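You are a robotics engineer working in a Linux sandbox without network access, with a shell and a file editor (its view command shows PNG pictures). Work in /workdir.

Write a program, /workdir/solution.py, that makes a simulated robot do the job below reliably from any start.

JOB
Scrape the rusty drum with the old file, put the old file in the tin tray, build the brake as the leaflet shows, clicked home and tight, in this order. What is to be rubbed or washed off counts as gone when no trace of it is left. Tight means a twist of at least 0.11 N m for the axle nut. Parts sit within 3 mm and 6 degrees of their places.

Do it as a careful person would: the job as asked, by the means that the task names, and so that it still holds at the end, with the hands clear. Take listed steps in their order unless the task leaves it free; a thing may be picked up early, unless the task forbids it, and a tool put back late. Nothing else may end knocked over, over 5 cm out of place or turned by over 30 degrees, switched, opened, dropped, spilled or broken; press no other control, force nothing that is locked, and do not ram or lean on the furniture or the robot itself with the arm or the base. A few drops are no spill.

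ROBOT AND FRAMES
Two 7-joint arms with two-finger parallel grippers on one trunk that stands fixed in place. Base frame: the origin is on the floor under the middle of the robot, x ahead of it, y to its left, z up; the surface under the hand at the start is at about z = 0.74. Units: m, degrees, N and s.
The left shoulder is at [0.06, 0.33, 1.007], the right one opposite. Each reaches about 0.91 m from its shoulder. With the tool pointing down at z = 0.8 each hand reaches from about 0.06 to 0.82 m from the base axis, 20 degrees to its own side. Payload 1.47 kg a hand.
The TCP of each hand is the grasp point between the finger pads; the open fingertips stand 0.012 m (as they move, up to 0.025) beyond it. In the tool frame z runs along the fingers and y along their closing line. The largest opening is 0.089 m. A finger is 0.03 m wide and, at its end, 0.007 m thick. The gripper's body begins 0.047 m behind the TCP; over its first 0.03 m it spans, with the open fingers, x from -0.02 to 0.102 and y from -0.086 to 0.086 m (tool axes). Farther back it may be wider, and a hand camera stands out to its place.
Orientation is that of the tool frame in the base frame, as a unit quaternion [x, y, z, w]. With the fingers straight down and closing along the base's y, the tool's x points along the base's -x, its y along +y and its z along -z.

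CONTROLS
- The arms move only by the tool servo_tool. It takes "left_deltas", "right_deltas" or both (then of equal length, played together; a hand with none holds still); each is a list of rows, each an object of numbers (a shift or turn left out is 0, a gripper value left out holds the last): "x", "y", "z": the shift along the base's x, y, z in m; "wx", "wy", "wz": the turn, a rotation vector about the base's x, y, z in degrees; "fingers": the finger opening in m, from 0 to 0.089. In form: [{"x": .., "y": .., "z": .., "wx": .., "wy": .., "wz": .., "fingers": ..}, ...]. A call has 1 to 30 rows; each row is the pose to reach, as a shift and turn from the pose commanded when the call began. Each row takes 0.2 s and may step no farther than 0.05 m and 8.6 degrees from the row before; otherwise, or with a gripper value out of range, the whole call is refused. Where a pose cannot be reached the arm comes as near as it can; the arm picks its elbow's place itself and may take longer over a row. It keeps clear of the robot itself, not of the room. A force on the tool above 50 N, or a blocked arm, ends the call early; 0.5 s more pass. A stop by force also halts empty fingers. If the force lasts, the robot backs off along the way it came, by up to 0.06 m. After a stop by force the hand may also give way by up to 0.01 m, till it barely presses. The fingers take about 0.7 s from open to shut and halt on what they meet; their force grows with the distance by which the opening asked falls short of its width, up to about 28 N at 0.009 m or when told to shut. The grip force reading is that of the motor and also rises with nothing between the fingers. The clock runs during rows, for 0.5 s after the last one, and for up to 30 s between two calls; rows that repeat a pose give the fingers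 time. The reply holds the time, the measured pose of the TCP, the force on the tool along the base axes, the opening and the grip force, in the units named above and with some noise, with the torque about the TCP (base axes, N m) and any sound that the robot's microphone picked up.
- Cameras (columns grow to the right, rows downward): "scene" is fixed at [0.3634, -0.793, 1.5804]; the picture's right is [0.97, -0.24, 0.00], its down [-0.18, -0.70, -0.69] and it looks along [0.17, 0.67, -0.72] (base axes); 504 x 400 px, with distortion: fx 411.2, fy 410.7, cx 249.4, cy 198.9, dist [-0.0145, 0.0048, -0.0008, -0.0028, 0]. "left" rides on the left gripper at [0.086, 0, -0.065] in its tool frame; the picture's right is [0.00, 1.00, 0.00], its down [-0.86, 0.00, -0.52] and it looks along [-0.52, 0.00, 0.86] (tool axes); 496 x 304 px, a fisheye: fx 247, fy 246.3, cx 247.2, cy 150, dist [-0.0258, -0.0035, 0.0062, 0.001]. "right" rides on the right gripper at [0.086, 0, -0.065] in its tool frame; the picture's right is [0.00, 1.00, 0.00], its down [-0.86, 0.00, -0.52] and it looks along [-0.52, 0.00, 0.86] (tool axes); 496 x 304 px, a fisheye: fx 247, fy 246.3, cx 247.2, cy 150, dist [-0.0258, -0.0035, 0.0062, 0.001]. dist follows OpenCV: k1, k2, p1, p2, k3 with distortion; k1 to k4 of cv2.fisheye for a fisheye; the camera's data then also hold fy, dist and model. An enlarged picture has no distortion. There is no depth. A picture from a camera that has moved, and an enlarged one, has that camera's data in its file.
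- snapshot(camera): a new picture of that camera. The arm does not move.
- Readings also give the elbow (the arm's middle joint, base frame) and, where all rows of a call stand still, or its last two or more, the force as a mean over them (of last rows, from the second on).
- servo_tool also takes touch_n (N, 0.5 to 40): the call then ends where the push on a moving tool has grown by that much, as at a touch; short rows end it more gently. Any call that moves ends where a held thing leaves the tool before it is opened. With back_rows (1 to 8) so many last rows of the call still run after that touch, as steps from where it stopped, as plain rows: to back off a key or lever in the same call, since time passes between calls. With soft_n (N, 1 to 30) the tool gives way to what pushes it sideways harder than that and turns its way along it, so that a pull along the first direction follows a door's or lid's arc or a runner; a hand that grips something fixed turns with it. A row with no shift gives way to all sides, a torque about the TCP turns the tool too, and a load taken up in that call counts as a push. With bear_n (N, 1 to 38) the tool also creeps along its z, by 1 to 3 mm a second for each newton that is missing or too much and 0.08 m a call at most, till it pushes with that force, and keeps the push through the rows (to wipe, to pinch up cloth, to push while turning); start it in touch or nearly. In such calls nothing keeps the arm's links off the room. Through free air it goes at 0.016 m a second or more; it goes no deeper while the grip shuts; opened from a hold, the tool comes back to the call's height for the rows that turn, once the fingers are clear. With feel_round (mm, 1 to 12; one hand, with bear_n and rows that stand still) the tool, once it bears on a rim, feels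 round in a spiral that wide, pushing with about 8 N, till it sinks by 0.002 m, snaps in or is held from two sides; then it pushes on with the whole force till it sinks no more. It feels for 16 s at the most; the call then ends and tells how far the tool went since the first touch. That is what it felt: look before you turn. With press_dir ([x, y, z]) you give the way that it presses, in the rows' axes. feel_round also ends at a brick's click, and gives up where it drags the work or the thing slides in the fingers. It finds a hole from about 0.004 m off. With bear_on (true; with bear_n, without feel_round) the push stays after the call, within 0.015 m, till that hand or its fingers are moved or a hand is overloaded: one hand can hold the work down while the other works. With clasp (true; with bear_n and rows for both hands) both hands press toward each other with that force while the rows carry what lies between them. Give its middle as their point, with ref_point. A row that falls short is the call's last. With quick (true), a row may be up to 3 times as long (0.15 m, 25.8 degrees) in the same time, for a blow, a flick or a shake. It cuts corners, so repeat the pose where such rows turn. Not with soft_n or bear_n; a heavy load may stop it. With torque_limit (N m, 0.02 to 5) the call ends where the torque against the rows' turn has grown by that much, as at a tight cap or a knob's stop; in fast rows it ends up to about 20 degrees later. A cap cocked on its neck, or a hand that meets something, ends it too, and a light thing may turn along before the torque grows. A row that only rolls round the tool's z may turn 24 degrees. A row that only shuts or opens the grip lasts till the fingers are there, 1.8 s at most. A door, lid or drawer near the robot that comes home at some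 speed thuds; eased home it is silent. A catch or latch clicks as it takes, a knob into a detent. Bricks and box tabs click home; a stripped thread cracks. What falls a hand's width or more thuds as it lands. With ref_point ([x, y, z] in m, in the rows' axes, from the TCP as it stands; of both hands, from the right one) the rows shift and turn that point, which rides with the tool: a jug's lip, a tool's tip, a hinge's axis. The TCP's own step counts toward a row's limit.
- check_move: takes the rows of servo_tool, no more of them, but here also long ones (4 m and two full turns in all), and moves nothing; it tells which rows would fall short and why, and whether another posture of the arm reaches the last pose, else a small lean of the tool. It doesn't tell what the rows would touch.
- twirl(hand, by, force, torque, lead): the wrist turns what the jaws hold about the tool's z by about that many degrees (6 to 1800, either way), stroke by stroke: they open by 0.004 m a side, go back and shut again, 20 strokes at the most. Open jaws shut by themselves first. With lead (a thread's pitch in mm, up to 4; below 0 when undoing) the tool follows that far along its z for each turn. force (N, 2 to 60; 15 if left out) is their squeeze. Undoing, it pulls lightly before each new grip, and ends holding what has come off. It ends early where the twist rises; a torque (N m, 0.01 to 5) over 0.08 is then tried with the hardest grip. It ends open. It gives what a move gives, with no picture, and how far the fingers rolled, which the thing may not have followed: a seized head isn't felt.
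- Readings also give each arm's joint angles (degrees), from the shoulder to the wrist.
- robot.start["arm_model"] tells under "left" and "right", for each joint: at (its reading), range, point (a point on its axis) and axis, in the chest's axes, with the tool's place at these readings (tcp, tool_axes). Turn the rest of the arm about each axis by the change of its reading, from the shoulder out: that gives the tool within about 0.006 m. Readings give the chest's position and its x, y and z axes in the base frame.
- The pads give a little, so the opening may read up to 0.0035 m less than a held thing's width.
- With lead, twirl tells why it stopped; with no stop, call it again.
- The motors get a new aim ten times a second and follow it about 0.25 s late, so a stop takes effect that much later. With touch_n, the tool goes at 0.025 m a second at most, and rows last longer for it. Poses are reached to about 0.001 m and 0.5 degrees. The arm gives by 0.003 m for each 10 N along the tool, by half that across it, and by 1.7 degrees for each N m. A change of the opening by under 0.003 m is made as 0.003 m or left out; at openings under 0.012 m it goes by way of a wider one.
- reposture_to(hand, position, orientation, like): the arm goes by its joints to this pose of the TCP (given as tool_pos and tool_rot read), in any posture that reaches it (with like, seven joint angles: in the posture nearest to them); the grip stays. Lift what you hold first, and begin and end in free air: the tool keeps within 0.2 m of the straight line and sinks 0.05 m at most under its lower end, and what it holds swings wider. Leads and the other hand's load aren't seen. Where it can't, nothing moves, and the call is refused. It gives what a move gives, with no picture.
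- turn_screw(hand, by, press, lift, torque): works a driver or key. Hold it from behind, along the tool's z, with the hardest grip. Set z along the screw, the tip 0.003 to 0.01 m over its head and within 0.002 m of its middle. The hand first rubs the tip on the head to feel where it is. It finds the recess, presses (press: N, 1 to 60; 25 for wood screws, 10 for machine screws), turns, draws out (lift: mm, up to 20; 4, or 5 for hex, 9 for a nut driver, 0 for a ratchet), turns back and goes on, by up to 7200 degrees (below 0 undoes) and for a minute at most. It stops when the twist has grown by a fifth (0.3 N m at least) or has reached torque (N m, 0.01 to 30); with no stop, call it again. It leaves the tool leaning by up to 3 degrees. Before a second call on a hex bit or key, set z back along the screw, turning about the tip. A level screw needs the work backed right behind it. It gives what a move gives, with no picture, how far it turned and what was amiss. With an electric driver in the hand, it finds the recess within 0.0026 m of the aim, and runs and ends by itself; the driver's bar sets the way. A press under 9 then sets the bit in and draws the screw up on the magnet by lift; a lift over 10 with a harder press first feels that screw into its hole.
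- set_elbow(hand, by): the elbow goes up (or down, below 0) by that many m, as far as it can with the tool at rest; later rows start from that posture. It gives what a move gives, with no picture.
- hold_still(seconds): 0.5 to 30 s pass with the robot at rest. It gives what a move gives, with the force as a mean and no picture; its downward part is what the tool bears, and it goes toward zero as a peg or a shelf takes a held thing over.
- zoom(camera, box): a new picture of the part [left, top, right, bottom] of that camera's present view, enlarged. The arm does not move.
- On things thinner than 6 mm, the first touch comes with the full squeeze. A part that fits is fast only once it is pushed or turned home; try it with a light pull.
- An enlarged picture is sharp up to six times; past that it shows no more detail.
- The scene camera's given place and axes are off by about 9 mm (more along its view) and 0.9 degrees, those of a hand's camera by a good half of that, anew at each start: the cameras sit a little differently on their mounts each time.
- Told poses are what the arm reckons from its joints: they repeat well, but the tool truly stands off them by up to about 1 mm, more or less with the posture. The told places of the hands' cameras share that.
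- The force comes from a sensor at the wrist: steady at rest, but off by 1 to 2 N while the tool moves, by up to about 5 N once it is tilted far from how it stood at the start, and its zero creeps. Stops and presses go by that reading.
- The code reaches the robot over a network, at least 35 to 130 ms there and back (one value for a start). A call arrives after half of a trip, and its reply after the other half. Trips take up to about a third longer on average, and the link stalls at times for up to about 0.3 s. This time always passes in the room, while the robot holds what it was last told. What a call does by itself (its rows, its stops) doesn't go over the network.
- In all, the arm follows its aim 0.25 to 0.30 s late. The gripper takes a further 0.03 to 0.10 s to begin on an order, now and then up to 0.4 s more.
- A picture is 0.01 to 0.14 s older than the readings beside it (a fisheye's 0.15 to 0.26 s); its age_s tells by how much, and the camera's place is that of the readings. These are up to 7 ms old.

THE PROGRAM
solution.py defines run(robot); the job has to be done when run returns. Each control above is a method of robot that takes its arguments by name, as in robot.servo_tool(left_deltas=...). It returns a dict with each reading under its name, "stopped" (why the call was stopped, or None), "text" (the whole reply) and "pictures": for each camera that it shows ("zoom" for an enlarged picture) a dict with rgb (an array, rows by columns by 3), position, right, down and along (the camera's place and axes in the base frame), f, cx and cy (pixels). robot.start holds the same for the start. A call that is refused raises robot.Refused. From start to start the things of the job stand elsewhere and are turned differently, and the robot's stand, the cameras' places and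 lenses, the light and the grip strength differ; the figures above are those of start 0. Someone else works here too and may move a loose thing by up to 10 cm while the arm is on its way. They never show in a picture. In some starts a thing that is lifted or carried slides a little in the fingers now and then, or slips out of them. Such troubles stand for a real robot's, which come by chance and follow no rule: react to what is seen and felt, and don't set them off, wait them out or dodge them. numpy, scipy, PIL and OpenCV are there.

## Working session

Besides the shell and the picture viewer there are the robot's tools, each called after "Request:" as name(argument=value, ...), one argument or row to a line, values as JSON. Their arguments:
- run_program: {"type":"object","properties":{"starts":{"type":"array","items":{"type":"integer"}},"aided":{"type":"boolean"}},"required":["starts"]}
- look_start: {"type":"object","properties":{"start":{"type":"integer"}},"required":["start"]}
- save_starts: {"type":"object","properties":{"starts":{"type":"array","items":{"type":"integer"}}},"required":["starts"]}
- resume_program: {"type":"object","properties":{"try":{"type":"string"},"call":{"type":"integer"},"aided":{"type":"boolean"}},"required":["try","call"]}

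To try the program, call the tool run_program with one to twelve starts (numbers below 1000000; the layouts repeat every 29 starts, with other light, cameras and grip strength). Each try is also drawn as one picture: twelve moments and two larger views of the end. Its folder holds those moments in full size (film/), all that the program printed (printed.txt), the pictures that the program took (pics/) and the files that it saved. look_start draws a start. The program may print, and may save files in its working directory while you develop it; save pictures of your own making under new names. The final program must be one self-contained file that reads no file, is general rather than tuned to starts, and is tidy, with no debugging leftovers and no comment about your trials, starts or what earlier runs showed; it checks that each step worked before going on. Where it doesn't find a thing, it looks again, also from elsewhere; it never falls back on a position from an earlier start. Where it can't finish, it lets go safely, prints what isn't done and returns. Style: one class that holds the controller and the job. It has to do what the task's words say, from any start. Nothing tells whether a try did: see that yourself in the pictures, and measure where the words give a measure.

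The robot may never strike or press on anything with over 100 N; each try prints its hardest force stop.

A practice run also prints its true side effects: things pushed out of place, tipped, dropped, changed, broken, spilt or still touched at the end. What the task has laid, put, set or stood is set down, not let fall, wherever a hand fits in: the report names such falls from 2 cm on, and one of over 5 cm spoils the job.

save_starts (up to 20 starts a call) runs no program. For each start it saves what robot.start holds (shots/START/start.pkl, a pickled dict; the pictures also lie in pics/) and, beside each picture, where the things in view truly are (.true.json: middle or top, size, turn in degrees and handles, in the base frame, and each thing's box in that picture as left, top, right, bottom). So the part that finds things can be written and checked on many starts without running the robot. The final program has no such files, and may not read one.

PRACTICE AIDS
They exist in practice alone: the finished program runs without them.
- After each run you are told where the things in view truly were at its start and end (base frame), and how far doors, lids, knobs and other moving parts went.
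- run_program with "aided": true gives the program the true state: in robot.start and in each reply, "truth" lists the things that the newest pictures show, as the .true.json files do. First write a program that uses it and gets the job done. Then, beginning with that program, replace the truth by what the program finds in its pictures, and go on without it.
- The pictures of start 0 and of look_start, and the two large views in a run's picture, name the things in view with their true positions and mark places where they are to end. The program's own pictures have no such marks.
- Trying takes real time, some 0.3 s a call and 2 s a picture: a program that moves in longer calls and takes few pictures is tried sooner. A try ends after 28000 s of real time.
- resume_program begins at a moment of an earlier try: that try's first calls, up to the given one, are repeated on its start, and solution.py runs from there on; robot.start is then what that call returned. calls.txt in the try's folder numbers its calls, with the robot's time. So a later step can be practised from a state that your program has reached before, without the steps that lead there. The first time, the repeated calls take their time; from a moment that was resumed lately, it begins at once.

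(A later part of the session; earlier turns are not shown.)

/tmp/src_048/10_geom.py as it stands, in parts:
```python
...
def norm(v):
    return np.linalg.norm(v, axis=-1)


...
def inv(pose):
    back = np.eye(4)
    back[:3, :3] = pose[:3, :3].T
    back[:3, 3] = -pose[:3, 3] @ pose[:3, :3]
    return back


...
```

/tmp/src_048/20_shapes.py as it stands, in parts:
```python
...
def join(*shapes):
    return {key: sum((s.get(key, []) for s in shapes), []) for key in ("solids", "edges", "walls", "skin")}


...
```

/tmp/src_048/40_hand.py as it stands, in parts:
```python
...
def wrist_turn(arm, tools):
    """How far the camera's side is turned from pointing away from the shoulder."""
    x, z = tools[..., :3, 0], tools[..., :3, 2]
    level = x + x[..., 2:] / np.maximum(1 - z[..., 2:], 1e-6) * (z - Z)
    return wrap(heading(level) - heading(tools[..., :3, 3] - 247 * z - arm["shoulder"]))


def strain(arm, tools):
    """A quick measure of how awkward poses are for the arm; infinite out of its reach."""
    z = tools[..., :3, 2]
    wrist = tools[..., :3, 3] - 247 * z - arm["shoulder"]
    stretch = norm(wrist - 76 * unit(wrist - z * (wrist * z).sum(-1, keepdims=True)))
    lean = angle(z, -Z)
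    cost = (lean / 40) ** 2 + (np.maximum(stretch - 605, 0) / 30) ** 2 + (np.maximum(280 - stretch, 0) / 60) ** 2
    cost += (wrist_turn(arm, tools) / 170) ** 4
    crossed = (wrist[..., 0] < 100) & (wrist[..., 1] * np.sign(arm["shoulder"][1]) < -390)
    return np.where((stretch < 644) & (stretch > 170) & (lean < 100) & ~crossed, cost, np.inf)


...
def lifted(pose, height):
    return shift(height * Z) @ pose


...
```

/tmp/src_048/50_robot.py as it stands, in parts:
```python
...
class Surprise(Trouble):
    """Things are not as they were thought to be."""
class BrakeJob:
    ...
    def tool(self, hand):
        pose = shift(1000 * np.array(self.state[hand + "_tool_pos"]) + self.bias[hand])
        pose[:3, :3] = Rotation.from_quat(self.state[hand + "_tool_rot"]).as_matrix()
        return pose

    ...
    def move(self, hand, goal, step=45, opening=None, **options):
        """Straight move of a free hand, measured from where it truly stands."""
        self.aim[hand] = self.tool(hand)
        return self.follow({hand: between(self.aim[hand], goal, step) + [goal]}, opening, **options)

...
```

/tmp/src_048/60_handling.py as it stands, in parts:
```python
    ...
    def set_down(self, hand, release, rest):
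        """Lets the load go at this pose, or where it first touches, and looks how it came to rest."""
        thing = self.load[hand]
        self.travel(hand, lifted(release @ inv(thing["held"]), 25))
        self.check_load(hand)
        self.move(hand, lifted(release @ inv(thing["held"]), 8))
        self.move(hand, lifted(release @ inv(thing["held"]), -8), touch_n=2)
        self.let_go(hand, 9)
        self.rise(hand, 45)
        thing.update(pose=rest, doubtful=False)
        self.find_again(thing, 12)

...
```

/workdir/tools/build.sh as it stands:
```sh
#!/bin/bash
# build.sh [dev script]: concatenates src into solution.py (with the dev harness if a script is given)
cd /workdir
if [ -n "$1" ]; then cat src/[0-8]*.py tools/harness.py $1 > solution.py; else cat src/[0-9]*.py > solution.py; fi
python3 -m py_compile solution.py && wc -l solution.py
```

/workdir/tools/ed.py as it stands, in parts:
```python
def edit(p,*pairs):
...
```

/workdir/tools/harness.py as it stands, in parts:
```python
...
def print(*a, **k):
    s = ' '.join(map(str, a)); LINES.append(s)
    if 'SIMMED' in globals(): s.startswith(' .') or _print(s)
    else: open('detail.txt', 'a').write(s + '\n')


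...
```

```bash
cd /workdir && python3 - <<'E'
exec(open('/workdir/tools/ed.py').read())
edit('src/40_hand.py',
('''    cost += (wrist_turn(arm, tools) / 170) ** 4
    crossed = (wrist[..., 0] < 100) & (wrist[..., 1] * np.sign(arm["shoulder"][1]) < -390)
''','''    from_other = norm((wrist + 2 * arm["shoulder"][1] * Y)[..., :2])
    cost += (wrist_turn(arm, tools) / 170) ** 4 + (np.maximum(220 - from_other, 0) / 30) ** 2
    crossed = (from_other < 165) | (wrist[..., 0] < 100) & (wrist[..., 1] * np.sign(arm["shoulder"][1]) < -390)
'''))
edit('src/60_handling.py',
('''        self.move(hand, lifted(release @ inv(thing["held"]), 8))
        self.move(hand, lifted(release @ inv(thing["held"]), -8), touch_n=2)
''','''        self.move(hand, lifted(tool := release @ inv(thing["held"]), 8))
        if not self.move(hand, lifted(tool, -8), touch_n=2) and (self.tool(hand) - tool)[2, 3] > 6:
            self.blocked.append((hand, tool))
            raise Surprise("the hand does not get down to the table")
'''))
E
cat tools/sims.sh; tools/build.sh a7.py; (tools/sims.sh 6 12 15 > /tmp/sims_a.txt 2>&1 &) ; cat src/10_geom.py src/55_survey.py
```

```text
#!/bin/bash
cd /workdir; printf '%s\n' "$@" | xargs -P2 -I{} sh -c 'timeout 280 python3 -u tools/sim.py {} > /tmp/sim{}.txt 2>&1'
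for n in "$@"; do echo "--- $n: $(grep -c 'set down' /tmp/sim$n.txt) staged, $(grep -c 'taken over' /tmp/sim$n.txt) passed; $(grep CHECKP /tmp/sim$n.txt | tail -1) $(tail -1 /tmp/sim$n.txt)"; grep "SIM\|DEBUG\|Trouble:\|Error\|Looking\|rust views [012]" /tmp/sim$n.txt | uniq | cut -c1-170; done
2549 solution.py


# ---------------------------------------------------------------- geometry

X, Y, Z = np.eye(3)


def unit(v):
    v = np.asarray(v, float)
    return v / np.maximum(np.linalg.norm(v, axis=-1, keepdims=True), 1e-12)


def norm(v):
    return np.linalg.norm(v, axis=-1)


def compass(degrees):
    """Level unit vectors with these headings."""
    a = np.radians(degrees)
    return np.stack([np.cos(a), np.sin(a), 0 * a], -1)


def heading(v):
    return np.degrees(np.arctan2(v[..., 1], v[..., 0]))


def angle(a, b):
    return np.degrees(np.arccos(np.clip((unit(a) * unit(b)).sum(-1), -1, 1)))


def wrap(degrees, period=360):
    return (degrees + period / 2) % period - period / 2


def shift(*xyz):
    """Pose (4 x 4, mm) that only shifts."""
    pose = np.eye(4)
    pose[:3, 3] = np.hstack(xyz)
    return pose


def turn(rotvec, about=(0, 0, 0)):
    """Pose that turns by a rotation vector (degrees) about a point."""
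    pose = np.eye(4)
    pose[:3, :3] = cv2.Rodrigues(np.radians(np.asarray(rotvec, float)))[0]
    pose[:3, 3] = about - pose[:3, :3] @ about
    return pose


def frame(z, x=X, origin=(0, 0, 0)):
    """Pose with this z axis and its x axis as near to x as it can be."""
    z = unit(z)
    y = np.cross(z, x)
    y = unit(y if norm(y) > 1e-6 else np.cross(z, np.roll(x, 1)))
    pose = shift(origin)
    pose[:3, :3] = np.stack([np.cross(y, z), y, z], 1)
    return pose


def placed(pose, origin):
    """The same orientation at another place."""
    return shift(origin - pose[:3, 3]) @ pose


def inv(pose):
    back = np.eye(4)
    back[:3, :3] = pose[:3, :3].T
    back[:3, 3] = -pose[:3, 3] @ pose[:3, :3]
    return back


def apply(pose, points):
    return np.asarray(points, float) @ pose[:3, :3].T + pose[:3, 3]


def twist(a, b):
    """Rotation vector (degrees, base axes) that takes pose a to pose b."""
    return Rotation.from_matrix(b[:3, :3] @ a[:3, :3].T).as_rotvec(degrees=True)


def nudged(pose, step):
    """Pose shifted by step[:3] and turned by step[3:], both in its own axes."""
    return pose @ shift(step[:3]) @ turn(step[3:6])


def grid(*axes):
    return np.stack(np.meshgrid(*axes, indexing="ij"), -1).reshape(-1, len(axes)).astype(float)


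def spaced(low, high, step):
    return np.linspace(low, high, max(2, int(np.ceil((high - low) / step)) + 1))


def downward(yaw, pitch=0, roll=0):
    """Fingers down, camera toward yaw; pitch tips the fingers toward the camera's side."""
    return turn(yaw * Z) @ turn(-pitch * Y) @ turn((180 + roll) * X)
    # ------------------------------------------------------------ finding things

    def all(self, kind):
        return [thing for thing in self.things if thing["kind"] == kind]

    def forget(self, thing):
        self.things = [other for other in self.things if other is not thing]

    def missing(self):
        return [kind for kind, (count, _) in STOCK.items() for _ in range(count - len(self.all(kind)))]

    def on_bench(self, x, y, height=0):
        """Pose at this place on the table, in the axes of the plate."""
        return self.plate @ shift(x, y, height - 60)

    def find_plate(self):
        """Finds the backing plate, and by it how the cameras truly sit and how the two arms agree."""
        shape, starts = self.shapes["plate"], [pinhole(self.lens[hand], self.tool(hand)) for hand in self.arm]
        places = grid(spaced(-200, 200, 4), spaced(-250, 250, 4), (-20, 0, 20))
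        self.plate = search(shape, [shift(600, 0, self.table + 60)], places, starts, 6, 1)[0]
        self.things = [dict(kind="plate", pose=self.plate, fixed=True)]
        sheet = locate(self.shapes["leaflet"], self.on_bench(270, -30), starts, (100, 190), 18)[0]
        self.things.append(dict(kind="leaflet", pose=sheet))
        seen = {}
        for hand in self.arm:
            for count in (4, 6):
                views = self.views(self.plate[:3, 3] + 20 * Z, 115, count, hand=hand)
                self.mount[hand], seen[hand], borne = hand_eye(shape, self.plate, views, MOUNT)
                if borne > 0.7:
                    break
            else:
                raise Trouble("the backing plate was not found")
        self.bias["right"] = (seen["left"] - seen["right"])[:3, 3]
        self.aim["right"] = self.tool("right")
        self.plate = frame(Z, seen["left"][:3, 0] + seen["right"][:3, 0], seen["left"][:3, 3])
        self.table = sheet[2, 3] = self.plate[2, 3] - 60
        self.things[0]["pose"] = self.plate
        self.things.append(dict(kind="block", pose=self.on_bench(-196, -59), fixed=True))

    def spot(self, kind, pose, views, spans, swing):
        """The pose and support of a big thing near this pose; the drum's turn is told by its studs."""
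        if not views:
            return pose, 0
        pose, borne = locate(self.shapes[kind], pose, views, spans, swing)
        if kind != "drum":
            return pose, borne
        turned = [pose @ turn(yaw * Z) for yaw in np.arange(-45, 45, 1.5)]
        pose = search(self.shapes["studs"], turned, np.zeros((1, 3)), views, 1.5, 1)[0]
        pose, shares = fit(self.shapes[kind], pose, views, STANDING)
        return pose, shares.mean()

    def find_big(self, views):
        """Finds the board, the leaflet, the drum and the tray, near their last places if they have any."""
        spot = self.on_bench(50, -320)
        for kind, poses, spans, swing in (("board", [self.on_bench(-20, 385)], (12, 12), 2),
                                          ("leaflet", [self.on_bench(270, -30)], (100, 190), 18),
                                          ("drum", [spot @ OPEN_UP, spot], (190, 210), 0),
                                          ("tray", [self.on_bench(-160, -320) @ turn(90 * Z)], (130, 170), 45)):
            known = self.all(kind)
            if any(thing.get("fixed") for thing in known):
                continue
            for places, span, spin in ([thing["pose"] for thing in known], (16, 16), min(swing, 3)), (poses, spans, swing):
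                pose, borne = max((self.spot(kind, pose, self.facing(views, dict(kind=kind, pose=pose), 0.3)[:6], span, spin)
                                   for pose in places), key=lambda found: found[1], default=(None, 0))
                if borne > 0.52 or kind == "board" and places:
                    self.things = [thing for thing in self.things if thing["kind"] != kind]
                    self.things.append(dict(kind=kind, pose=pose, fixed=kind == "board"))
                    break
        self.board = self.all("board")[0]["pose"]

    def facing(self, views, thing, share):
        """Those views that show at least this share of a thing, nearest first."""
        skin = self.shapes[thing["kind"]]["skin"]
        points = apply(thing["pose"], skin[::len(skin) // 60 + 1])
        return sorted((view for view in views if in_sight(view, points).mean() > share),
                      key=lambda view: norm(view["pose"][:3, 3] - points.mean(0)))

    def examine(self, thing, span=8, least=0.62):
        """Looks closely at a thing that is thought to lie at about its pose; tells whether it is there."""
        centre, radius = self.ball(thing)
        views = self.screened(self.views(centre, max(42, radius + 14)), thing)
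        if len(views) < 2:
            return False
        pose, borne = recognise(thing["kind"], self.shapes[thing["kind"]], centre, views, span, thing["pose"])
        skin = apply(pose, self.shapes[thing["kind"]]["skin"])
        if borne < least or skin[:, 2].min() < self.ground(skin).min() - 2.5 \
                or len(self.facing(views, dict(thing, pose=pose), 0.25)) < 2:
            return False
        upset = thing["kind"] == "retainer" and pose[2, 2] < 0.7 and angle(pose[:3, 2], thing["pose"][:3, 2]) > 120
        thing["pose"] = pose @ turn(180 * upset * X)
        return True

    def find_again(self, thing, *limits):
        """Makes sure of where a thing lies, and forgets it if it is not about there."""
        if not self.examine(thing, *limits):
            self.forget(thing)
            raise Surprise("the " + thing["kind"] + " is not where it was")

    def examine_big(self, kind, radius, swing):
        """Makes sure of where the drum or the tray stands."""
        (thing,) = self.all(kind)
        views = self.screened(self.views(self.ball(thing)[0], radius, 2, 30, "right"), thing)
        pose, borne = self.spot(kind, thing["pose"], views, (30, 30), swing)
        if borne < 0.45:
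            raise Surprise("the " + kind + " is not where it was")
        thing["pose"] = pose
        return thing

    def adopt(self, thing, *limits):
        """Adds a thing to the known ones if it is truly there, and is none of them."""
        if self.examine(thing, *limits) and all(norm(self.ball(thing)[0] - self.ball(other)[0]) > 5 for other in self.things):
            self.things.append(thing)
        return self.things[-1] is thing

    def find_parts(self, views, skipped, rim, least):
        """Guesses from colours where the missing things lie, and makes sure of each from close by.

        Within the rim's radius they are sought on the plate, outside it on the bench.
        """
        axes = [np.arange(low, high, CELL) for low, high in BENCH.T]
        spots, size = apply(self.plate, grid(*axes, [0])), tuple(map(len, axes))
        on_plate, points = norm((spots - self.plate[:3, 3])[:, :2]) < rim, self.obstacles(*self.all("board"), *self.all("block"))
        deck, fields = self.plate[2, 3] + 48 * any(drum.get("fixed") for drum in self.all("drum")), {}
        spots[:, 2] = np.where(on_plate, deck, self.ground(spots)) + 5
        for where, level in ((~on_plate, 0), (on_plate, deck + 2)):
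            for look, values in colour_map(spots[where], views, points[points[:, 2] > level]).items():
                fields.setdefault(look, np.zeros(size, np.float32)).ravel()[where] = values

        def cells(thing):
            return (apply(inv(self.plate) @ thing["pose"], self.shapes[thing["kind"]]["skin"])[:, :2] - BENCH[0])[:, ::-1] / CELL

        free = np.ones(size, np.float32)
        for thing in skipped:
            cv2.fillConvexPoly(free, cv2.convexHull(cells(thing).astype(np.int32)), 0)
        for kind in self.missing():
            shape, untried = self.shapes[kind], free.copy()
            for _ in range(4):
                score, cell, pose = best_footprint(kind, shape, fields[STOCK[kind][1]] * untried)
                if score < 0.25:
                    break
                thing = dict(kind=kind, pose=placed(pose, spots[cell]) @ shift(-shape["middle"]))
                thing["pose"] = lifted(thing["pose"], spots[cell, 2] - 5 - self.span(thing)[0])
                untried *= 1 - stamp(cells(thing), size, 2)
                if self.adopt(thing, max(8, shape["radius"] / 5), least):
                    free *= 1 - stamp(cells(thing), size, 2)
                    break

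    def look_under(self, bearing, least):
        """Looks from low all round the plate for things that have rolled under its rim."""
        sides = [unit(Z + compass(bearing + more)) for more in (30, 90, 150, 210, 270, 330)]
        views = [view for side in sides for view in self.views(self.on_bench(0, 0)[:3, 3], 250, 1, 15, side=side)]
        self.find_parts(views, self.all("leaflet"), 75, least)

    def survey(self):
        """Looks over the bench, forgets what is no longer in its place and finds what is missing."""
        for aside, least in ((0, 0), 0.62), ((-40, -90), 0.62), ((40, 90), 0.55):
            views = [view for tile in TILES for view in self.views(self.on_bench(*np.add(tile, aside))[:3, 3], 250, 2, 30)]
            self.find_big(views)
            for thing in [thing for thing in self.things if thing["kind"] in STOCK and not thing.get("fixed")
                          and not any(thing is load for load in self.load.values())]:
                near = self.facing(self.screened(views, thing), thing, 0.7)[:3]
                pose, shares = fit(self.shapes[thing["kind"]], thing["pose"], near, (0.5, 0.5, 0.5, 1, 1, 1))
                if near and shares.mean() < 0.55:
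                    self.forget(thing)
            unlikely = self.all("tray") + [drum for drum in self.all("drum") if not drum.get("fixed")]
            self.find_parts(views, self.all("leaflet") + unlikely * (not any(aside)), 97, least)
            for kind, pose in self.perches:
                if kind in self.missing():
                    self.adopt(dict(kind=kind, pose=pose), 13, least)
            if self.missing():
                self.look_under(aside[0] / 2, least)
            if not self.missing() and self.all("drum") and self.all("tray"):
                return
        raise Trouble("not found: " + ", ".join(self.missing() + [kind for kind in ("drum", "tray") if not self.all(kind)]))
```

```bash
cd /workdir && sleep 200; cat /tmp/sims_a.txt; pgrep -fa sim.py
```

```text
--- 6: 1 staged, 3 passed; == CHECKPOINT 18cap call 547 t979 cpu 101
--- 12: 3 staged, 3 passed; == CHECKPOINT 18cap call 625 t1096 cpu 102
--- 15: 2 staged, 3 passed; == CHECKPOINT 18cap call 576 t1032 cpu 101
```

```bash
cd /workdir && rm -rf /tmp/src_048 && cp -r src /tmp/src_048 && tools/build.sh && python3 -m pyflakes solution.py 2>/dev/null | head; grep -n "open(\|pickle\|import os\|truth" solution.py; awk 'length>135' solution.py | wc -l
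```

```text
2425 solution.py
1
```

Request:
run_program(
  starts=[88,91,93,96,99,102,104,105],
)

```text
start 88: the program ran to its end; ended at 1611 s after 1003 calls; force stops 0; side effects: db file is still touched; picture: runs/048_start88/film.png
truly, at the start (base frame, m): old file middle [0.397, 0.05, 0.752], turned -84.0 degrees; rusty drum middle [0.701, -0.163, 0.776], turned 14.0 degrees; tray top [0.458, -0.284, 0.744], turned -110.0 degrees; new brake shoe middle [0.519, 0.182, 0.755], turned 82.0 degrees; hold-down spring middle [0.41, 0.524, 0.747], turned 24.0 degrees; wheel bearing middle [0.837, 0.438, 0.746], turned 131.0 degrees; new brake shoe middle [0.753, 0.195, 0.755], turned 2.0 degrees; wheel bearing middle [0.573, 0.439, 0.758], turned -156.0 degrees; bearing spacer middle [0.724, 0.412, 0.772], turned 139.0 degrees; wheel cylinder middle [0.687, 0.3, 0.753], turned 21.0 degrees; return spring middle [0.546, 0.382, 0.757], turned 180.0 degrees; spring retainer middle [0.459, 0.39, 0.756], turned 99.0 degrees; return spring middle [0.37, 0.352, 0.745], turned -31.0 degrees; spring retainer middle [0.359, 0.453, 0.744], turned 177.0 degrees; axle nut middle [0.812, 0.32, 0.746], turned -47.0 degrees; grease cap middle [0.643, 0.588, 0.758], turned -93.0 degrees
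truly, at the end (base frame, m): old file middle [0.366, -0.489, 0.993], turned -20.0 degrees; rusty drum middle [0.663, -0.201, 0.776], turned 44.0 degrees; tray top [0.458, -0.284, 0.744], turned -110.0 degrees; new brake shoe middle [0.519, 0.182, 0.755], turned 82.0 degrees; hold-down spring middle [0.41, 0.524, 0.747], turned 24.0 degrees; wheel bearing middle [0.837, 0.438, 0.746], turned 131.0 degrees; new brake shoe middle [0.753, 0.195, 0.755], turned 2.0 degrees; wheel bearing middle [0.573, 0.439, 0.758], turned -156.0 degrees; bearing spacer middle [0.724, 0.412, 0.772], turned 139.0 degrees; wheel cylinder middle [0.687, 0.3, 0.753], turned 21.0 degrees; return spring middle [0.546, 0.382, 0.757], turned 180.0 degrees; spring retainer middle [0.459, 0.39, 0.756], turned 99.0 degrees; return spring middle [0.37, 0.352, 0.745], turned -31.0 degrees; spring retainer middle [0.359, 0.453, 0.744], turned 177.0 degrees; axle nut middle [0.812, 0.32, 0.746], turned -47.0 degrees; grease cap middle [0.643, 0.588, 0.758], turned -93.0 degrees
Looking again: the file does not reach the drum's floor
Looking again: the file does not go into the tray
Looking again: the file does not go into the tray
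Looking again: the file does not go into the tray
Looking again: the file does not go into the tray
Looking again: the file does not go into the tray
Looking again: the file does not go into the tray
Looking again: the file does not go into the tray
Looking again: the file does not go into the tray
Looking again: the file does not go into the tray
Stopped, because it went wrong too often
Not done: putting the file in the tray, turning the drum over, fitting the cylinder, fitting the shoe, fitting the shoe, fitting the spring, fitting the spring, fitting the coil, fitting the coil, fitting the retainer, fitting the retainer, fitting the bearing, fitting the spacer, fitting the drum, fitting the bearing, fitting the nut, fitting the cap

start 91: the program ran to its end; ended at 2186 s after 1240 calls; force stops 0; side effects: none; picture: runs/048_start91/film.png
truly, at the start (base frame, m): old file middle [0.299, -0.056, 0.752], turned -86.0 degrees; rusty drum middle [0.566, -0.349, 0.776], turned -39.0 degrees; tray top [0.338, -0.362, 0.744], turned -97.0 degrees; new brake shoe middle [0.449, 0.078, 0.755], turned 111.0 degrees; hold-down spring middle [0.248, 0.203, 0.747], turned 60.0 degrees; wheel bearing middle [0.588, 0.478, 0.746], turned 87.0 degrees; new brake shoe middle [0.627, 0.101, 0.755], turned -84.0 degrees; wheel bearing middle [0.503, 0.503, 0.746], turned 147.0 degrees; bearing spacer middle [0.713, 0.353, 0.76], turned 148.0 degrees; wheel cylinder middle [0.696, 0.241, 0.751], turned -87.0 degrees; return spring middle [0.458, 0.334, 0.757], turned 172.0 degrees; spring retainer middle [0.36, 0.279, 0.756], turned -34.0 degrees; return spring middle [0.277, 0.366, 0.751], turned -18.0 degrees; spring retainer middle [0.335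, 0.507, 0.744], turned -49.0 degrees; axle nut middle [0.307, 0.129, 0.746], turned -93.0 degrees; grease cap middle [0.582, 0.245, 0.77], turned 72.0 degrees
truly, at the end (base frame, m): old file middle [0.337, -0.373, 0.755], turned 83.0 degrees; rusty drum middle [0.513, -0.06, 0.839], turned 43.0 degrees; tray top [0.339, -0.362, 0.744], turned -97.0 degrees; new brake shoe middle [0.513, -0.003, 0.815], turned 90.0 degrees; hold-down spring middle [0.513, 0.01, 0.823], turned 86.0 degrees; wheel bearing middle [0.513, -0.06, 0.87], turned 29.0 degrees; new brake shoe middle [0.512, -0.118, 0.815], turned -90.0 degrees; wheel bearing middle [0.513, -0.061, 0.818], turned 155.0 degrees; bearing spacer middle [0.513, -0.06, 0.844], turned 100.0 degrees; wheel cylinder middle [0.579, -0.06, 0.814], turned -89.0 degrees; return spring middle [0.553, -0.06, 0.817], turned -90.0 degrees; spring retainer middle [0.513, 0.009, 0.835], turned -62.0 degrees; return spring middle [0.473, -0.06, 0.817], turned -90.0 degrees; spring retainer middle [0.513, -0.129, 0.835], turned -112.0 degrees; axle nut middle [0.513, -0.06, 0.882], turned -88.0 degrees; grease cap middle [0.513, -0.06, 0.882], turned 37.0 degrees
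Looking again: the shoe is not where it was
Done.

start 93: the program ran to its end; ended at 2699 s after 1555 calls; force stops 0; side effects: none; picture: runs/048_start93/film.png
truly, at the start (base frame, m): old file middle [0.284, 0.041, 0.752], turned -104.0 degrees; rusty drum middle [0.553, -0.202, 0.776], turned 130.0 degrees; tray top [0.334, -0.31, 0.744], turned -86.0 degrees; new brake shoe middle [0.398, 0.224, 0.755], turned 95.0 degrees; hold-down spring middle [0.523, 0.168, 0.747], turned -53.0 degrees; wheel bearing middle [0.494, 0.485, 0.758], turned 73.0 degrees; new brake shoe middle [0.669, 0.275, 0.755], turned 158.0 degrees; hold-down spring middle [0.406, 0.133, 0.747], turned 161.0 degrees; wheel bearing middle [0.556, 0.418, 0.758], turned -98.0 degrees; bearing spacer middle [0.503, 0.384, 0.772], turned 83.0 degrees; wheel cylinder middle [0.726, 0.482, 0.751], turned -45.0 degrees; return spring middle [0.322, 0.322, 0.757], turned -154.0 degrees; spring retainer middle [0.312, 0.422, 0.747], turned -68.0 degrees; return spring middle [0.534, 0.256, 0.745], turned 81.0 degrees; spring retainer middle [0.471, 0.298, 0.744], turned 19.0 degrees; axle nut middle [0.374, 0.491, 0.758], turned -122.0 degrees
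truly, at the end (base frame, m): old file middle [0.335, -0.305, 0.756], turned -86.0 degrees; rusty drum middle [0.513, 0.04, 0.839], turned -137.0 degrees; tray top [0.334, -0.31, 0.744], turned -86.0 degrees; new brake shoe middle [0.512, 0.098, 0.815], turned 91.0 degrees; wheel bearing middle [0.513, 0.04, 0.87], turned 14.0 degrees; new brake shoe middle [0.514, -0.018, 0.815], turned -90.0 degrees; wheel bearing middle [0.513, 0.04, 0.818], turned -124.0 degrees; bearing spacer middle [0.513, 0.04, 0.844], turned 45.0 degrees; wheel cylinder middle [0.579, 0.04, 0.814], turned -90.0 degrees; return spring middle [0.473, 0.04, 0.817], turned 90.0 degrees; spring retainer middle [0.513, -0.029, 0.835], turned 139.0 degrees; return spring middle [0.553, 0.04, 0.817], turned 90.0 degrees; spring retainer middle [0.513, 0.109, 0.835], turned -24.0 degrees; axle nut middle [0.513, 0.04, 0.882], turned 126.0 degrees; grease cap middle [0.513, 0.04, 0.882], turned 3.0 degrees; tin tray middle [0.334, -0.31, 0.75], turned -86.0 degrees
Looking again: the retainer is not where it was
Done.

start 96: the program ran to its end; ended at 2543 s after 1490 calls; force stops 0; side effects: none; picture: runs/048_start96/film.png
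truly, at the start (base frame, m): old file middle [0.447, 0.072, 0.752], turned -98.0 degrees; rusty drum middle [0.742, -0.138, 0.776], turned -73.0 degrees; tray top [0.464, -0.232, 0.744], turned -81.0 degrees; new brake shoe middle [0.558, 0.256, 0.755], turned 153.0 degrees; hold-down spring middle [0.701, 0.593, 0.747], turned 65.0 degrees; wheel bearing middle [0.431, 0.456, 0.746], turned 96.0 degrees; new brake shoe middle [0.835, 0.215, 0.755], turned -3.0 degrees; wheel bearing middle [0.436, 0.384, 0.746], turned 74.0 degrees; bearing spacer middle [0.673, 0.265, 0.76], turned -101.0 degrees; wheel cylinder middle [0.633, 0.552, 0.763], turned -86.0 degrees; return spring middle [0.443, 0.559, 0.745], turned -79.0 degrees; spring retainer middle [0.589, 0.346, 0.744], turned -64.0 degrees; return spring middle [0.75, 0.38, 0.757], turned -100.0 degrees; spring retainer middle [0.678, 0.501, 0.756], turned 110.0 degrees; axle nut middle [0.656, 0.441, 0.758], turned 27.0 degrees; grease cap middle [0.836, 0.39, 0.764], turned 48.0 degrees
truly, at the end (base frame, m): old file middle [0.465, -0.235, 0.756], turned 99.0 degrees; rusty drum middle [0.664, 0.09, 0.839], turned 42.0 degrees; tray top [0.464, -0.232, 0.744], turned -81.0 degrees; new brake shoe middle [0.664, 0.147, 0.815], turned 90.0 degrees; wheel bearing middle [0.663, 0.09, 0.87], turned 60.0 degrees; new brake shoe middle [0.664, 0.033, 0.815], turned -90.0 degrees; wheel bearing middle [0.663, 0.09, 0.818], turned -97.0 degrees; bearing spacer middle [0.663, 0.09, 0.844], turned -112.0 degrees; wheel cylinder middle [0.729, 0.09, 0.814], turned 90.0 degrees; return spring middle [0.623, 0.09, 0.817], turned -89.0 degrees; spring retainer middle [0.663, 0.021, 0.835], turned -74.0 degrees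; return spring middle [0.703, 0.09, 0.817], turned -91.0 degrees; axle nut middle [0.663, 0.09, 0.882], turned 30.0 degrees; grease cap middle [0.663, 0.09, 0.882], turned 61.0 degrees; tin tray middle [0.464, -0.232, 0.75], turned -81.0 degrees
Done.

start 99: the program ran to its end; ended at 2543 s after 1502 calls; force stops 0; side effects: none; picture: runs/048_start99/film.png
truly, at the start (base frame, m): old file middle [0.315, 0.045, 0.752], turned -85.0 degrees; rusty drum middle [0.554, -0.203, 0.776], turned 11.0 degrees; tray top [0.348, -0.262, 0.744], turned -95.0 degrees; new brake shoe middle [0.39, 0.22, 0.755], turned -179.0 degrees; hold-down spring middle [0.422, 0.414, 0.759], turned 55.0 degrees; wheel bearing middle [0.728, 0.314, 0.746], turned 92.0 degrees; new brake shoe middle [0.659, 0.08, 0.755], turned 176.0 degrees; hold-down spring middle [0.503, 0.448, 0.759], turned 83.0 degrees; wheel bearing middle [0.619, 0.593, 0.746], turned 67.0 degrees; bearing spacer middle [0.549, 0.381, 0.772], turned 156.0 degrees; wheel cylinder middle [0.49, 0.577, 0.751], turned -164.0 degrees; return spring middle [0.341, 0.371, 0.757], turned 51.0 degrees; spring retainer middle [0.476, 0.224, 0.744], turned -145.0 degrees; return spring middle [0.439, 0.505, 0.757], turned -103.0 degrees; spring retainer middle [0.266, 0.308, 0.744], turned 166.0 degrees; axle nut middle [0.26, 0.389, 0.746], turned 113.0 degrees
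truly, at the end (base frame, m): old file middle [0.348, -0.268, 0.756], turned 84.0 degrees; rusty drum middle [0.513, 0.039, 0.839], turned -46.0 degrees; tray top [0.348, -0.263, 0.744], turned -95.0 degrees; new brake shoe middle [0.513, 0.097, 0.815], turned 91.0 degrees; wheel bearing middle [0.513, 0.04, 0.87], turned 60.0 degrees; new brake shoe middle [0.513, -0.018, 0.815], turned -90.0 degrees; wheel bearing middle [0.513, 0.04, 0.818], turned -50.0 degrees; bearing spacer middle [0.513, 0.04, 0.844], turned -55.0 degrees; wheel cylinder middle [0.579, 0.04, 0.814], turned 91.0 degrees; return spring middle [0.473, 0.04, 0.817], turned 90.0 degrees; return spring middle [0.553, 0.04, 0.817], turned 90.0 degrees; spring retainer middle [0.513, -0.029, 0.835], turned 128.0 degrees; axle nut middle [0.513, 0.04, 0.882], turned 90.0 degrees; grease cap middle [0.513, 0.04, 0.884], turned 115.0 degrees; tin tray middle [0.348, -0.263, 0.75], turned -95.0 degrees
Looking again: a thing slipped out of the fingers
Looking again: a thing slipped out of the fingers
Looking again: a thing slipped out of the fingers
Done.

start 102: the program ran to its end; ended at 2269 s after 1207 calls; force stops 0; side effects: none; picture: runs/048_start102/film.png
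truly, at the start (base frame, m): old file middle [0.317, 0.045, 0.752], turned 90.0 degrees; rusty drum middle [0.584, -0.345, 0.776], turned 57.0 degrees; tray top [0.326, -0.347, 0.744], turned -84.0 degrees; new brake shoe middle [0.445, 0.141, 0.755], turned 96.0 degrees; hold-down spring middle [0.721, 0.326, 0.747], turned 137.0 degrees; wheel bearing middle [0.698, 0.123, 0.746], turned 128.0 degrees; new brake shoe middle [0.665, -0.106, 0.755], turned 168.0 degrees; hold-down spring middle [0.455, 0.2, 0.746], turned 179.0 degrees; wheel bearing middle [0.51, 0.321, 0.758], turned -96.0 degrees; bearing spacer middle [0.461, 0.265, 0.772], turned 54.0 degrees; wheel cylinder middle [0.292, 0.244, 0.751], turned 123.0 degrees; return spring middle [0.52, 0.492, 0.745], turned -151.0 degrees; spring retainer middle [0.771, 0.434, 0.744], turned 163.0 degrees; return spring middle [0.575, 0.1, 0.745], turned 101.0 degrees; spring retainer middle [0.762, 0.243, 0.744], turned 57.0 degrees; axle nut middle [0.594, 0.356, 0.758], turned -174.0 degrees
truly, at the end (base frame, m): old file middle [0.326, -0.341, 0.756], turned -83.0 degrees; rusty drum middle [0.513, -0.06, 0.839], turned -45.0 degrees; tray top [0.326, -0.347, 0.744], turned -84.0 degrees; new brake shoe middle [0.513, -0.003, 0.815], turned 90.0 degrees; wheel bearing middle [0.513, -0.06, 0.87], turned 103.0 degrees; new brake shoe middle [0.514, -0.118, 0.815], turned -91.0 degrees; wheel bearing middle [0.513, -0.06, 0.818], turned -74.0 degrees; bearing spacer middle [0.513, -0.06, 0.844], turned 20.0 degrees; wheel cylinder middle [0.579, -0.06, 0.814], turned -90.0 degrees; return spring middle [0.553, -0.06, 0.817], turned -90.0 degrees; return spring middle [0.473, -0.06, 0.817], turned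 90.0 degrees; axle nut middle [0.513, -0.06, 0.882], turned 150.0 degrees; grease cap middle [0.513, -0.06, 0.882], turned 70.0 degrees; tin tray middle [0.326, -0.347, 0.75], turned -84.0 degrees
Done.

start 104: the program ran to its end; ended at 3048 s after 1840 calls; force stops 0; side effects: none; picture: runs/048_start104/film.png
truly, at the start (base frame, m): old file middle [0.363, 0.046, 0.752], turned -114.0 degrees; rusty drum middle [0.576, -0.287, 0.776], turned 38.0 degrees; tray top [0.337, -0.294, 0.744], turned -77.0 degrees; new brake shoe middle [0.319, 0.239, 0.755], turned 115.0 degrees; hold-down spring middle [0.444, 0.389, 0.759], turned 15.0 degrees; wheel bearing middle [0.669, 0.598, 0.746], turned 89.0 degrees; new brake shoe middle [0.538, 0.195, 0.755], turned 96.0 degrees; hold-down spring middle [0.347, 0.528, 0.759], turned 112.0 degrees; wheel bearing middle [0.536, 0.355, 0.758], turned -124.0 degrees; bearing spacer middle [0.466, 0.579, 0.76], turned -48.0 degrees; wheel cylinder middle [0.704, 0.341, 0.751], turned -95.0 degrees; return spring middle [0.302, 0.428, 0.745], turned -98.0 degrees; spring retainer middle [0.62, 0.339, 0.756], turned -9.0 degrees; return spring middle [0.527, 0.482, 0.757], turned 130.0 degrees; spring retainer middle [0.252, 0.481, 0.744], turned -161.0 degrees; axle nut middle [0.37, 0.395, 0.758], turned -109.0 degrees
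truly, at the end (base frame, m): old file middle [0.336, -0.289, 0.756], turned -78.0 degrees; rusty drum middle [0.513, 0.04, 0.839], turned -46.0 degrees; tray top [0.336, -0.294, 0.744], turned -77.0 degrees; new brake shoe middle [0.512, -0.018, 0.815], turned -90.0 degrees; hold-down spring middle [0.513, -0.031, 0.823], turned -29.0 degrees; wheel bearing middle [0.513, 0.04, 0.87], turned 43.0 degrees; new brake shoe middle [0.513, 0.098, 0.815], turned 90.0 degrees; hold-down spring middle [0.513, 0.109, 0.823], turned -2.0 degrees; wheel bearing middle [0.513, 0.04, 0.818], turned -149.0 degrees; bearing spacer middle [0.513, 0.04, 0.844], turned -113.0 degrees; wheel cylinder middle [0.579, 0.04, 0.814], turned 90.0 degrees; return spring middle [0.473, 0.04, 0.817], turned 90.0 degrees; return spring middle [0.553, 0.04, 0.817], turned 90.0 degrees; spring retainer middle [0.513, -0.029, 0.835], turned 82.0 degrees; axle nut middle [0.513, 0.04, 0.882], turned 151.0 degrees; grease cap middle [0.513, 0.04, 0.882], turned 105.0 degrees
Looking again: a thing slipped out of the fingers
Looking again: a thing slipped out of the fingers
Looking again: a thing slipped out of the fingers
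Looking again: a thing slipped out of the fingers
Looking again: the coil is not where it was
Done.

start 105: the program ran to its end; ended at 2309 s after 1286 calls; force stops 0; side effects: none; picture: runs/048_start105/film.png
truly, at the start (base frame, m): old file middle [0.317, 0.108, 0.752], turned 90.0 degrees; rusty drum middle [0.57, -0.367, 0.776], turned 8.0 degrees; tray top [0.348, -0.423, 0.744], turned -92.0 degrees; new brake shoe middle [0.413, 0.015, 0.755], turned 144.0 degrees; hold-down spring middle [0.669, 0.291, 0.759], turned -67.0 degrees; wheel bearing middle [0.611, 0.453, 0.746], turned 25.0 degrees; new brake shoe middle [0.653, 0.073, 0.755], turned 90.0 degrees; hold-down spring middle [0.517, 0.228, 0.759], turned -103.0 degrees; wheel bearing middle [0.528, 0.107, 0.746], turned 75.0 degrees; bearing spacer middle [0.719, 0.392, 0.76], turned 15.0 degrees; wheel cylinder middle [0.715, -0.004, 0.751], turned 165.0 degrees; return spring middle [0.608, 0.222, 0.757], turned 2.0 degrees; spring retainer middle [0.787, -0.03, 0.744], turned 41.0 degrees; return spring middle [0.343, 0.276, 0.745], turned -85.0 degrees; spring retainer middle [0.545, 0.418, 0.744], turned 57.0 degrees; axle nut middle [0.591, 0.004, 0.746], turned 120.0 degrees
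truly, at the end (base frame, m): old file middle [0.348, -0.416, 0.756], turned -93.0 degrees; rusty drum middle [0.563, -0.11, 0.839], turned -56.0 degrees; tray top [0.348, -0.423, 0.744], turned -92.0 degrees; new brake shoe middle [0.564, -0.167, 0.815], turned -90.0 degrees; wheel bearing middle [0.563, -0.11, 0.87], turned -31.0 degrees; new brake shoe middle [0.563, -0.052, 0.815], turned 90.0 degrees; wheel bearing middle [0.563, -0.11, 0.818], turned 93.0 degrees; bearing spacer middle [0.563, -0.11, 0.844], turned -79.0 degrees; wheel cylinder middle [0.629, -0.11, 0.814], turned 90.0 degrees; return spring middle [0.603, -0.11, 0.817], turned 90.0 degrees; return spring middle [0.523, -0.11, 0.817], turned 90.0 degrees; spring retainer middle [0.563, -0.041, 0.835], turned 36.0 degrees; axle nut middle [0.563, -0.11, 0.882], turned 30.0 degrees; grease cap middle [0.563, -0.11, 0.882], turned 139.0 degrees; tin tray middle [0.348, -0.423, 0.75], turned -92.0 degrees
Looking again: the drum is not where it was
Done.
```

```bash
cd /workdir && ls runs/048_start88 runs/048_start88/pics | head -30; wc -l runs/048_start88/calls.txt; head -5 runs/048_start88/calls.txt | cut -c1-300; tail -40 runs/048_start99/calls.txt | cut -c1-220
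```

```text
runs/048_start88:
calls.txt
film
film.png
pics
printed.txt
solution.py

runs/048_start88/pics:
000_left.json
000_left.png
000_right.json
000_right.png
000_scene.json
000_scene.png
007_zoom.json
007_zoom.png
011_zoom.json
011_zoom.png
014_zoom.json
014_zoom.png
018_zoom.json
018_zoom.png
023_zoom.json
023_zoom.png
027_zoom.json
027_zoom.png
031_zoom.json
031_zoom.png
034_zoom.json
1002 runs/048_start88/calls.txt
1 5.8 s reposture_to
2 8.8 s reposture_to
3 12.0 s reposture_to
4 13.1 s hold_still
5 13.1 s zoom
1463 2493.8 s hold_still
1464 2493.8 s zoom
1465 2495.1 s servo_tool
1466 2496.1 s servo_tool
1467 2497.0 s servo_tool
1468 2498.0 s servo_tool
1469 2499.0 s servo_tool
1470 2500.4 s servo_tool
1471 2502.6 s servo_tool
1472 2504.8 s servo_tool
1473 2506.9 s servo_tool
1474 2508.7 s servo_tool
1475 2509.8 s hold_still
1476 2511.0 s servo_tool
1477 2512.1 s servo_tool
1478 2513.3 s servo_tool
1479 2514.1 s servo_tool
1480 2516.7 s servo_tool
1481 2517.8 s servo_tool
1482 2518.8 s servo_tool
1483 2519.8 s servo_tool
1484 2520.8 s hold_still
1485 2520.8 s zoom
1486 2521.9 s servo_tool
1487 2522.9 s servo_tool
1488 2523.8 s servo_tool
1489 2526.2 s servo_tool
1490 2527.8 s servo_tool
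1491 2528.9 s servo_tool
1492 2530.1 s servo_tool
1493 2531.3 s servo_tool
1494 2532.5 s servo_tool
1495 2533.7 s servo_tool
1496 2534.9 s servo_tool
1497 2536.1 s servo_tool
1498 2537.2 s servo_tool
1499 2538.2 s servo_tool
1500 2539.2 s servo_tool
1501 2540.2 s servo_tool
1502 2543.0 s reposture_to
```

View /workdir/runs/048_start88/film.png

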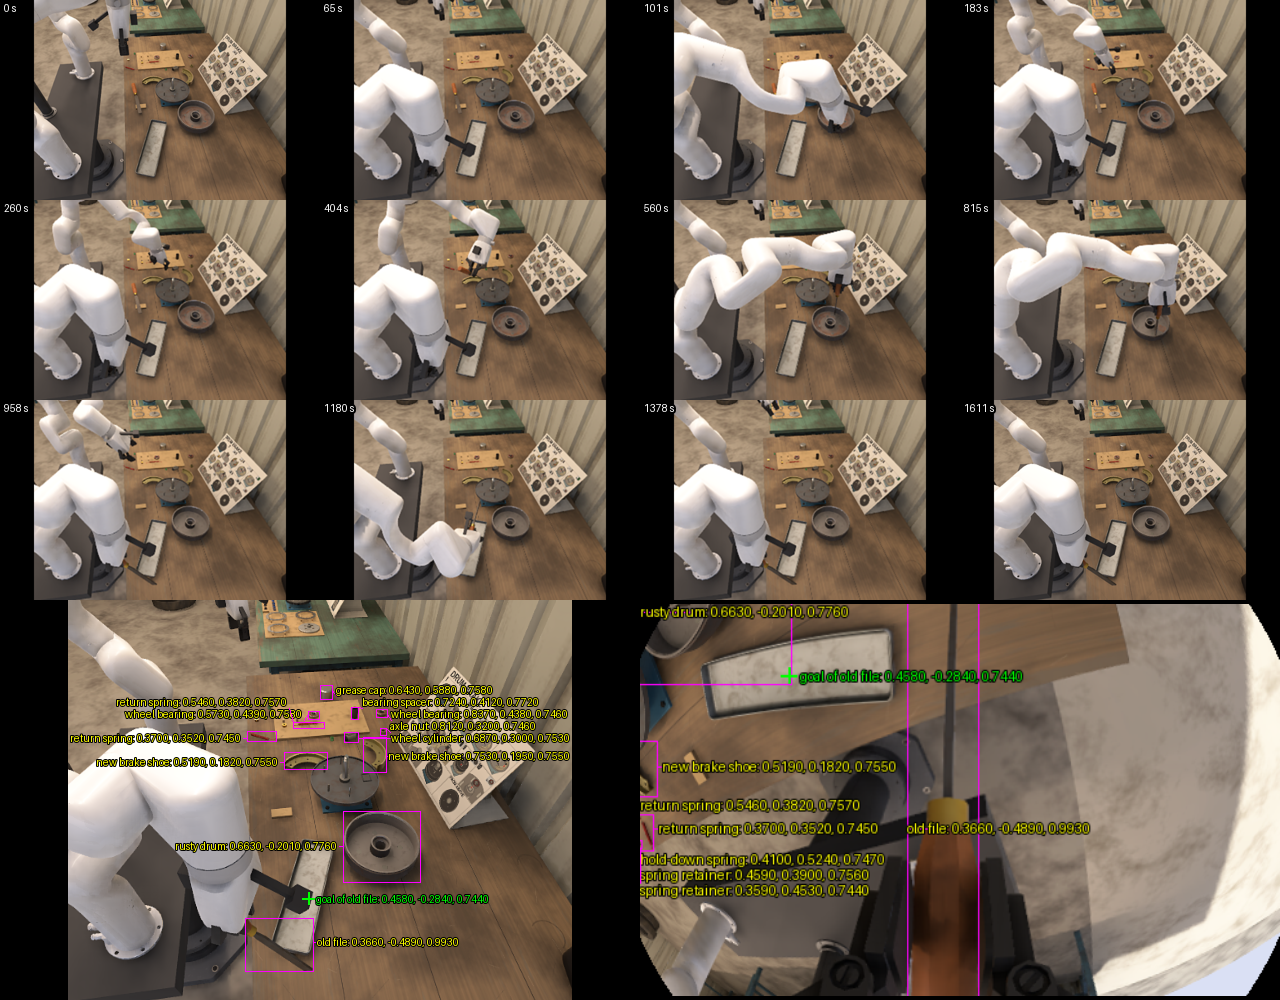

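```bash
cd /workdir && python3 - <<'E'
import re
L=[l.split() for l in open('runs/048_start88/calls.txt')]
# compact listing
out=[];
for l in L:
    if 400<=int(l[0])<=640: out.append('%s:%s:%s'%(l[0],l[1].split('.')[0],l[3][:3]))
print(' '.join(out))
E
ls runs/048_start88/pics | grep png | tr '\n' ' ' | cut -c1-1500; cat runs/048_start88/pics/007_zoom.json | cut -c1-600; ls runs/048_start88/film; grep -n "def file_grip" -A8 src/*.py; grep -n "FILE_END =" src/*.py
```

```text
400:706:hol 401:706:zoo 402:707:ser 403:708:ser 404:709:ser 405:712:ser 406:715:ser 407:721:ser 408:727:ser 409:733:ser 410:740:ser 411:746:ser 412:752:ser 413:758:ser 414:762:ser 415:763:ser 416:764:ser 417:766:ser 418:767:ser 419:768:ser 420:771:rep 421:772:hol 422:773:zoo 423:774:hol 424:774:zoo 425:775:hol 426:775:zoo 427:776:ser 428:777:ser 429:778:ser 430:781:ser 431:783:ser 432:789:ser 433:795:ser 434:802:ser 435:808:ser 436:814:ser 437:821:ser 438:827:ser 439:831:ser 440:832:ser 441:833:ser 442:834:ser 443:835:ser 444:837:ser 445:839:rep 446:840:hol 447:840:zoo 448:841:hol 449:841:zoo 450:842:hol 451:842:zoo 452:843:ser 453:844:ser 454:845:ser 455:848:ser 456:850:ser 457:857:ser 458:863:ser 459:869:ser 460:875:ser 461:881:ser 462:888:ser 463:894:ser 464:898:ser 465:900:ser 466:901:ser 467:902:ser 468:903:ser 469:904:ser 470:906:rep 471:907:hol 472:907:zoo 473:909:rep 474:910:hol 475:910:zoo 476:912:rep 477:913:hol 478:913:zoo 479:916:rep 480:917:hol 481:917:zoo 482:921:rep 483:922:hol 484:922:zoo 485:928:rep 486:929:ser 487:930:hol 488:930:zoo 489:931:hol 490:931:zoo 491:932:hol 492:932:zoo 493:933:ser 494:940:ser 495:941:ser 496:942:ser 497:943:ser 498:945:ser 499:947:hol 500:947:ser 501:949:ser 502:952:rep 503:954:rep 504:955:hol 505:955:zoo 506:957:rep 507:959:hol 508:959:zoo 509:963:rep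 510:964:hol 511:964:zoo 512:965:rep 513:966:hol 514:966:zoo 515:968:rep 516:969:hol 517:969:zoo 518:970:rep 519:971:hol 520:971:zoo 521:973:rep 522:974:hol 523:974:zoo 524:976:rep 525:977:hol 526:977:zoo 527:979:rep 528:981:rep 529:982:hol 530:982:zoo 531:984:rep 532:985:hol 533:985:zoo 534:987:rep 535:988:hol 536:988:zoo 537:990:rep 538:991:hol 539:991:zoo 540:999:rep 541:1000:hol 542:1000:zoo 543:1003:rep 544:1004:hol 545:1004:zoo 546:1007:rep 547:1009:ser 548:1010:hol 549:1010:zoo 550:1011:hol 551:1011:zoo 552:1013:hol 553:1013:zoo 554:1014:hol 555:1014:zoo 556:1015:ser 557:1022:ser 558:1023:ser 559:1024:ser 560:1025:ser 561:1027:ser 562:1028:hol 563:1030:ser 564:1031:ser 565:1034:rep 566:1037:rep 567:1038:hol 568:1038:zoo 569:1040:rep 570:1041:hol 571:1041:zoo 572:1044:rep 573:1045:hol 574:1045:zoo 575:1048:rep 576:1049:hol 577:1049:zoo 578:1051:rep 579:1052:hol 580:1052:zoo 581:1054:rep 582:1055:hol 583:1055:zoo 584:1057:rep 585:1058:hol 586:1058:zoo 587:1059:rep 588:1060:hol 589:1060:zoo 590:1063:rep 591:1066:rep 592:1067:hol 593:1067:zoo 594:1070:rep 595:1071:hol 596:1071:zoo 597:1073:rep 598:1074:hol 599:1074:zoo 600:1075:rep 601:1076:hol 602:1076:zoo 603:1085:rep 604:1086:hol 605:1086:zoo 606:1088:rep 607:1089:hol 608:1089:zoo 609:1093:rep 610:1095:ser 611:1096:hol 612:1096:zoo 613:1097:hol 614:1097:zoo 615:1098:hol 616:1098:zoo 617:1099:hol 618:1099:zoo 619:1101:ser 620:1107:ser 621:1108:ser 622:1109:ser 623:1110:ser 624:1112:ser 625:1114:hol 626:1115:ser 627:1116:ser 628:1120:rep 629:1122:rep 630:1123:hol 631:1123:zoo 632:1125:rep 633:1126:hol 634:1126:zoo 635:1130:rep 636:1131:hol 637:1131:zoo 638:1133:rep 639:1134:hol 640:1134:zoo
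000_left.png 000_right.png 000_scene.png 007_zoom.png 011_zoom.png 014_zoom.png 018_zoom.png 023_zoom.png 027_zoom.png 031_zoom.png 034_zoom.png 039_zoom.png 043_zoom.png 047_zoom.png 050_zoom.png 054_zoom.png 057_zoom.png 061_zoom.png 064_zoom.png 069_zoom.png 073_zoom.png 076_zoom.png 080_zoom.png 085_zoom.png 088_zoom.png 093_zoom.png 097_zoom.png 1008_zoom.png 1011_zoom.png 1014_zoom.png 1017_zoom.png 1020_zoom.png 1023_zoom.png 1026_zoom.png 1029_zoom.png 102_zoom.png 1033_zoom.png 1036_zoom.png 1039_zoom.png 1042_zoom.png 1045_zoom.png 1048_zoom.png 1052_zoom.png 1054_zoom.png 1056_zoom.png 105_zoom.png 110_zoom.png 114_zoom.png 119_zoom.png 122_zoom.png 126_zoom.png 129_zoom.png 133_zoom.png 136_zoom.png 140_zoom.png 143_zoom.png 146_zoom.png 150_zoom.png 153_zoom.png 156_zoom.png 160_zoom.png 163_zoom.png 166_zoom.png 169_zoom.png 173_zoom.png 176_zoom.png 179_zoom.png 182_zoom.png 187_zoom.png 192_zoom.png 196_zoom.png 199_zoom.png 202_zoom.png 205_zoom.png 210_zoom.png 213_zoom.png 218_zoom.png 235_zoom.png 238_zoom.png 243_zoom.png 258_zoom.png 261_zoom.png 268_zoom.png 278_zoom.png 280_zoom.png 302_zoom.png 304_zoom.png 306_zoom.png 320_zoom.png 323_zoom.png 326_zoom.png 329_zoom.png 332_zoom.png 335_zoom.png 338_zoom.png 341_zoom.png 346_zoom.png 349_zoom.png 352_zoom.png 355_zoom.png 358_zoom.png 361_zoom.png 365_zoom.png 367_zoom.png 390_zoom.png 392_zoom.png 394_zoom.png 417_zoom.png 419_zoom.png 421_zoom.png 444_zoom.png 446_zoom.png 448_zoom.png 471_zoom.png
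{"position": [0.5985, 0.0023, 1.0674], "right": [-0.8837, 0.4683, 0.0032], "down": [0.4548, 0.8566, 0.2439], "along": [0.1115, 0.217, -0.9698], "f": 473.5, "cx": 248.8, "cy": 313.7, "age_s": 0.215}
00_0s.png
01_65s.png
02_101s.png
03_183s.png
04_260s.png
05_404s.png
06_560s.png
07_815s.png
08_958s.png
09_1180s.png
10_1378s.png
11_1611s.png
src/40_hand.py:241:def file_grip(slant=0):
src/40_hand.py-242-    """The tool's pose on the file's handle, butt in the palm, with the file swung this much toward the camera."""
src/40_hand.py-243-    return turn(90 * X) @ shift(-77, 0, 0) @ downward(0, 90 - slant)
src/40_hand.py-244-
src/40_hand.py-245-
src/40_hand.py-246-def stud_grip(out, way, side):
src/40_hand.py-247-    """The tool's pose, pointing this way, on the drum's stud that lies toward out; side is the camera's, along z."""
src/40_hand.py-248-    tool = drawn_back(frame(way, side * Z, STUD * out), fingertip(9) - 10)
src/40_hand.py-249-    return lifted(tool, 48.5 - apply(tool, corners_of(hand_boxes(9)[:1]))[:, 2].min())
```

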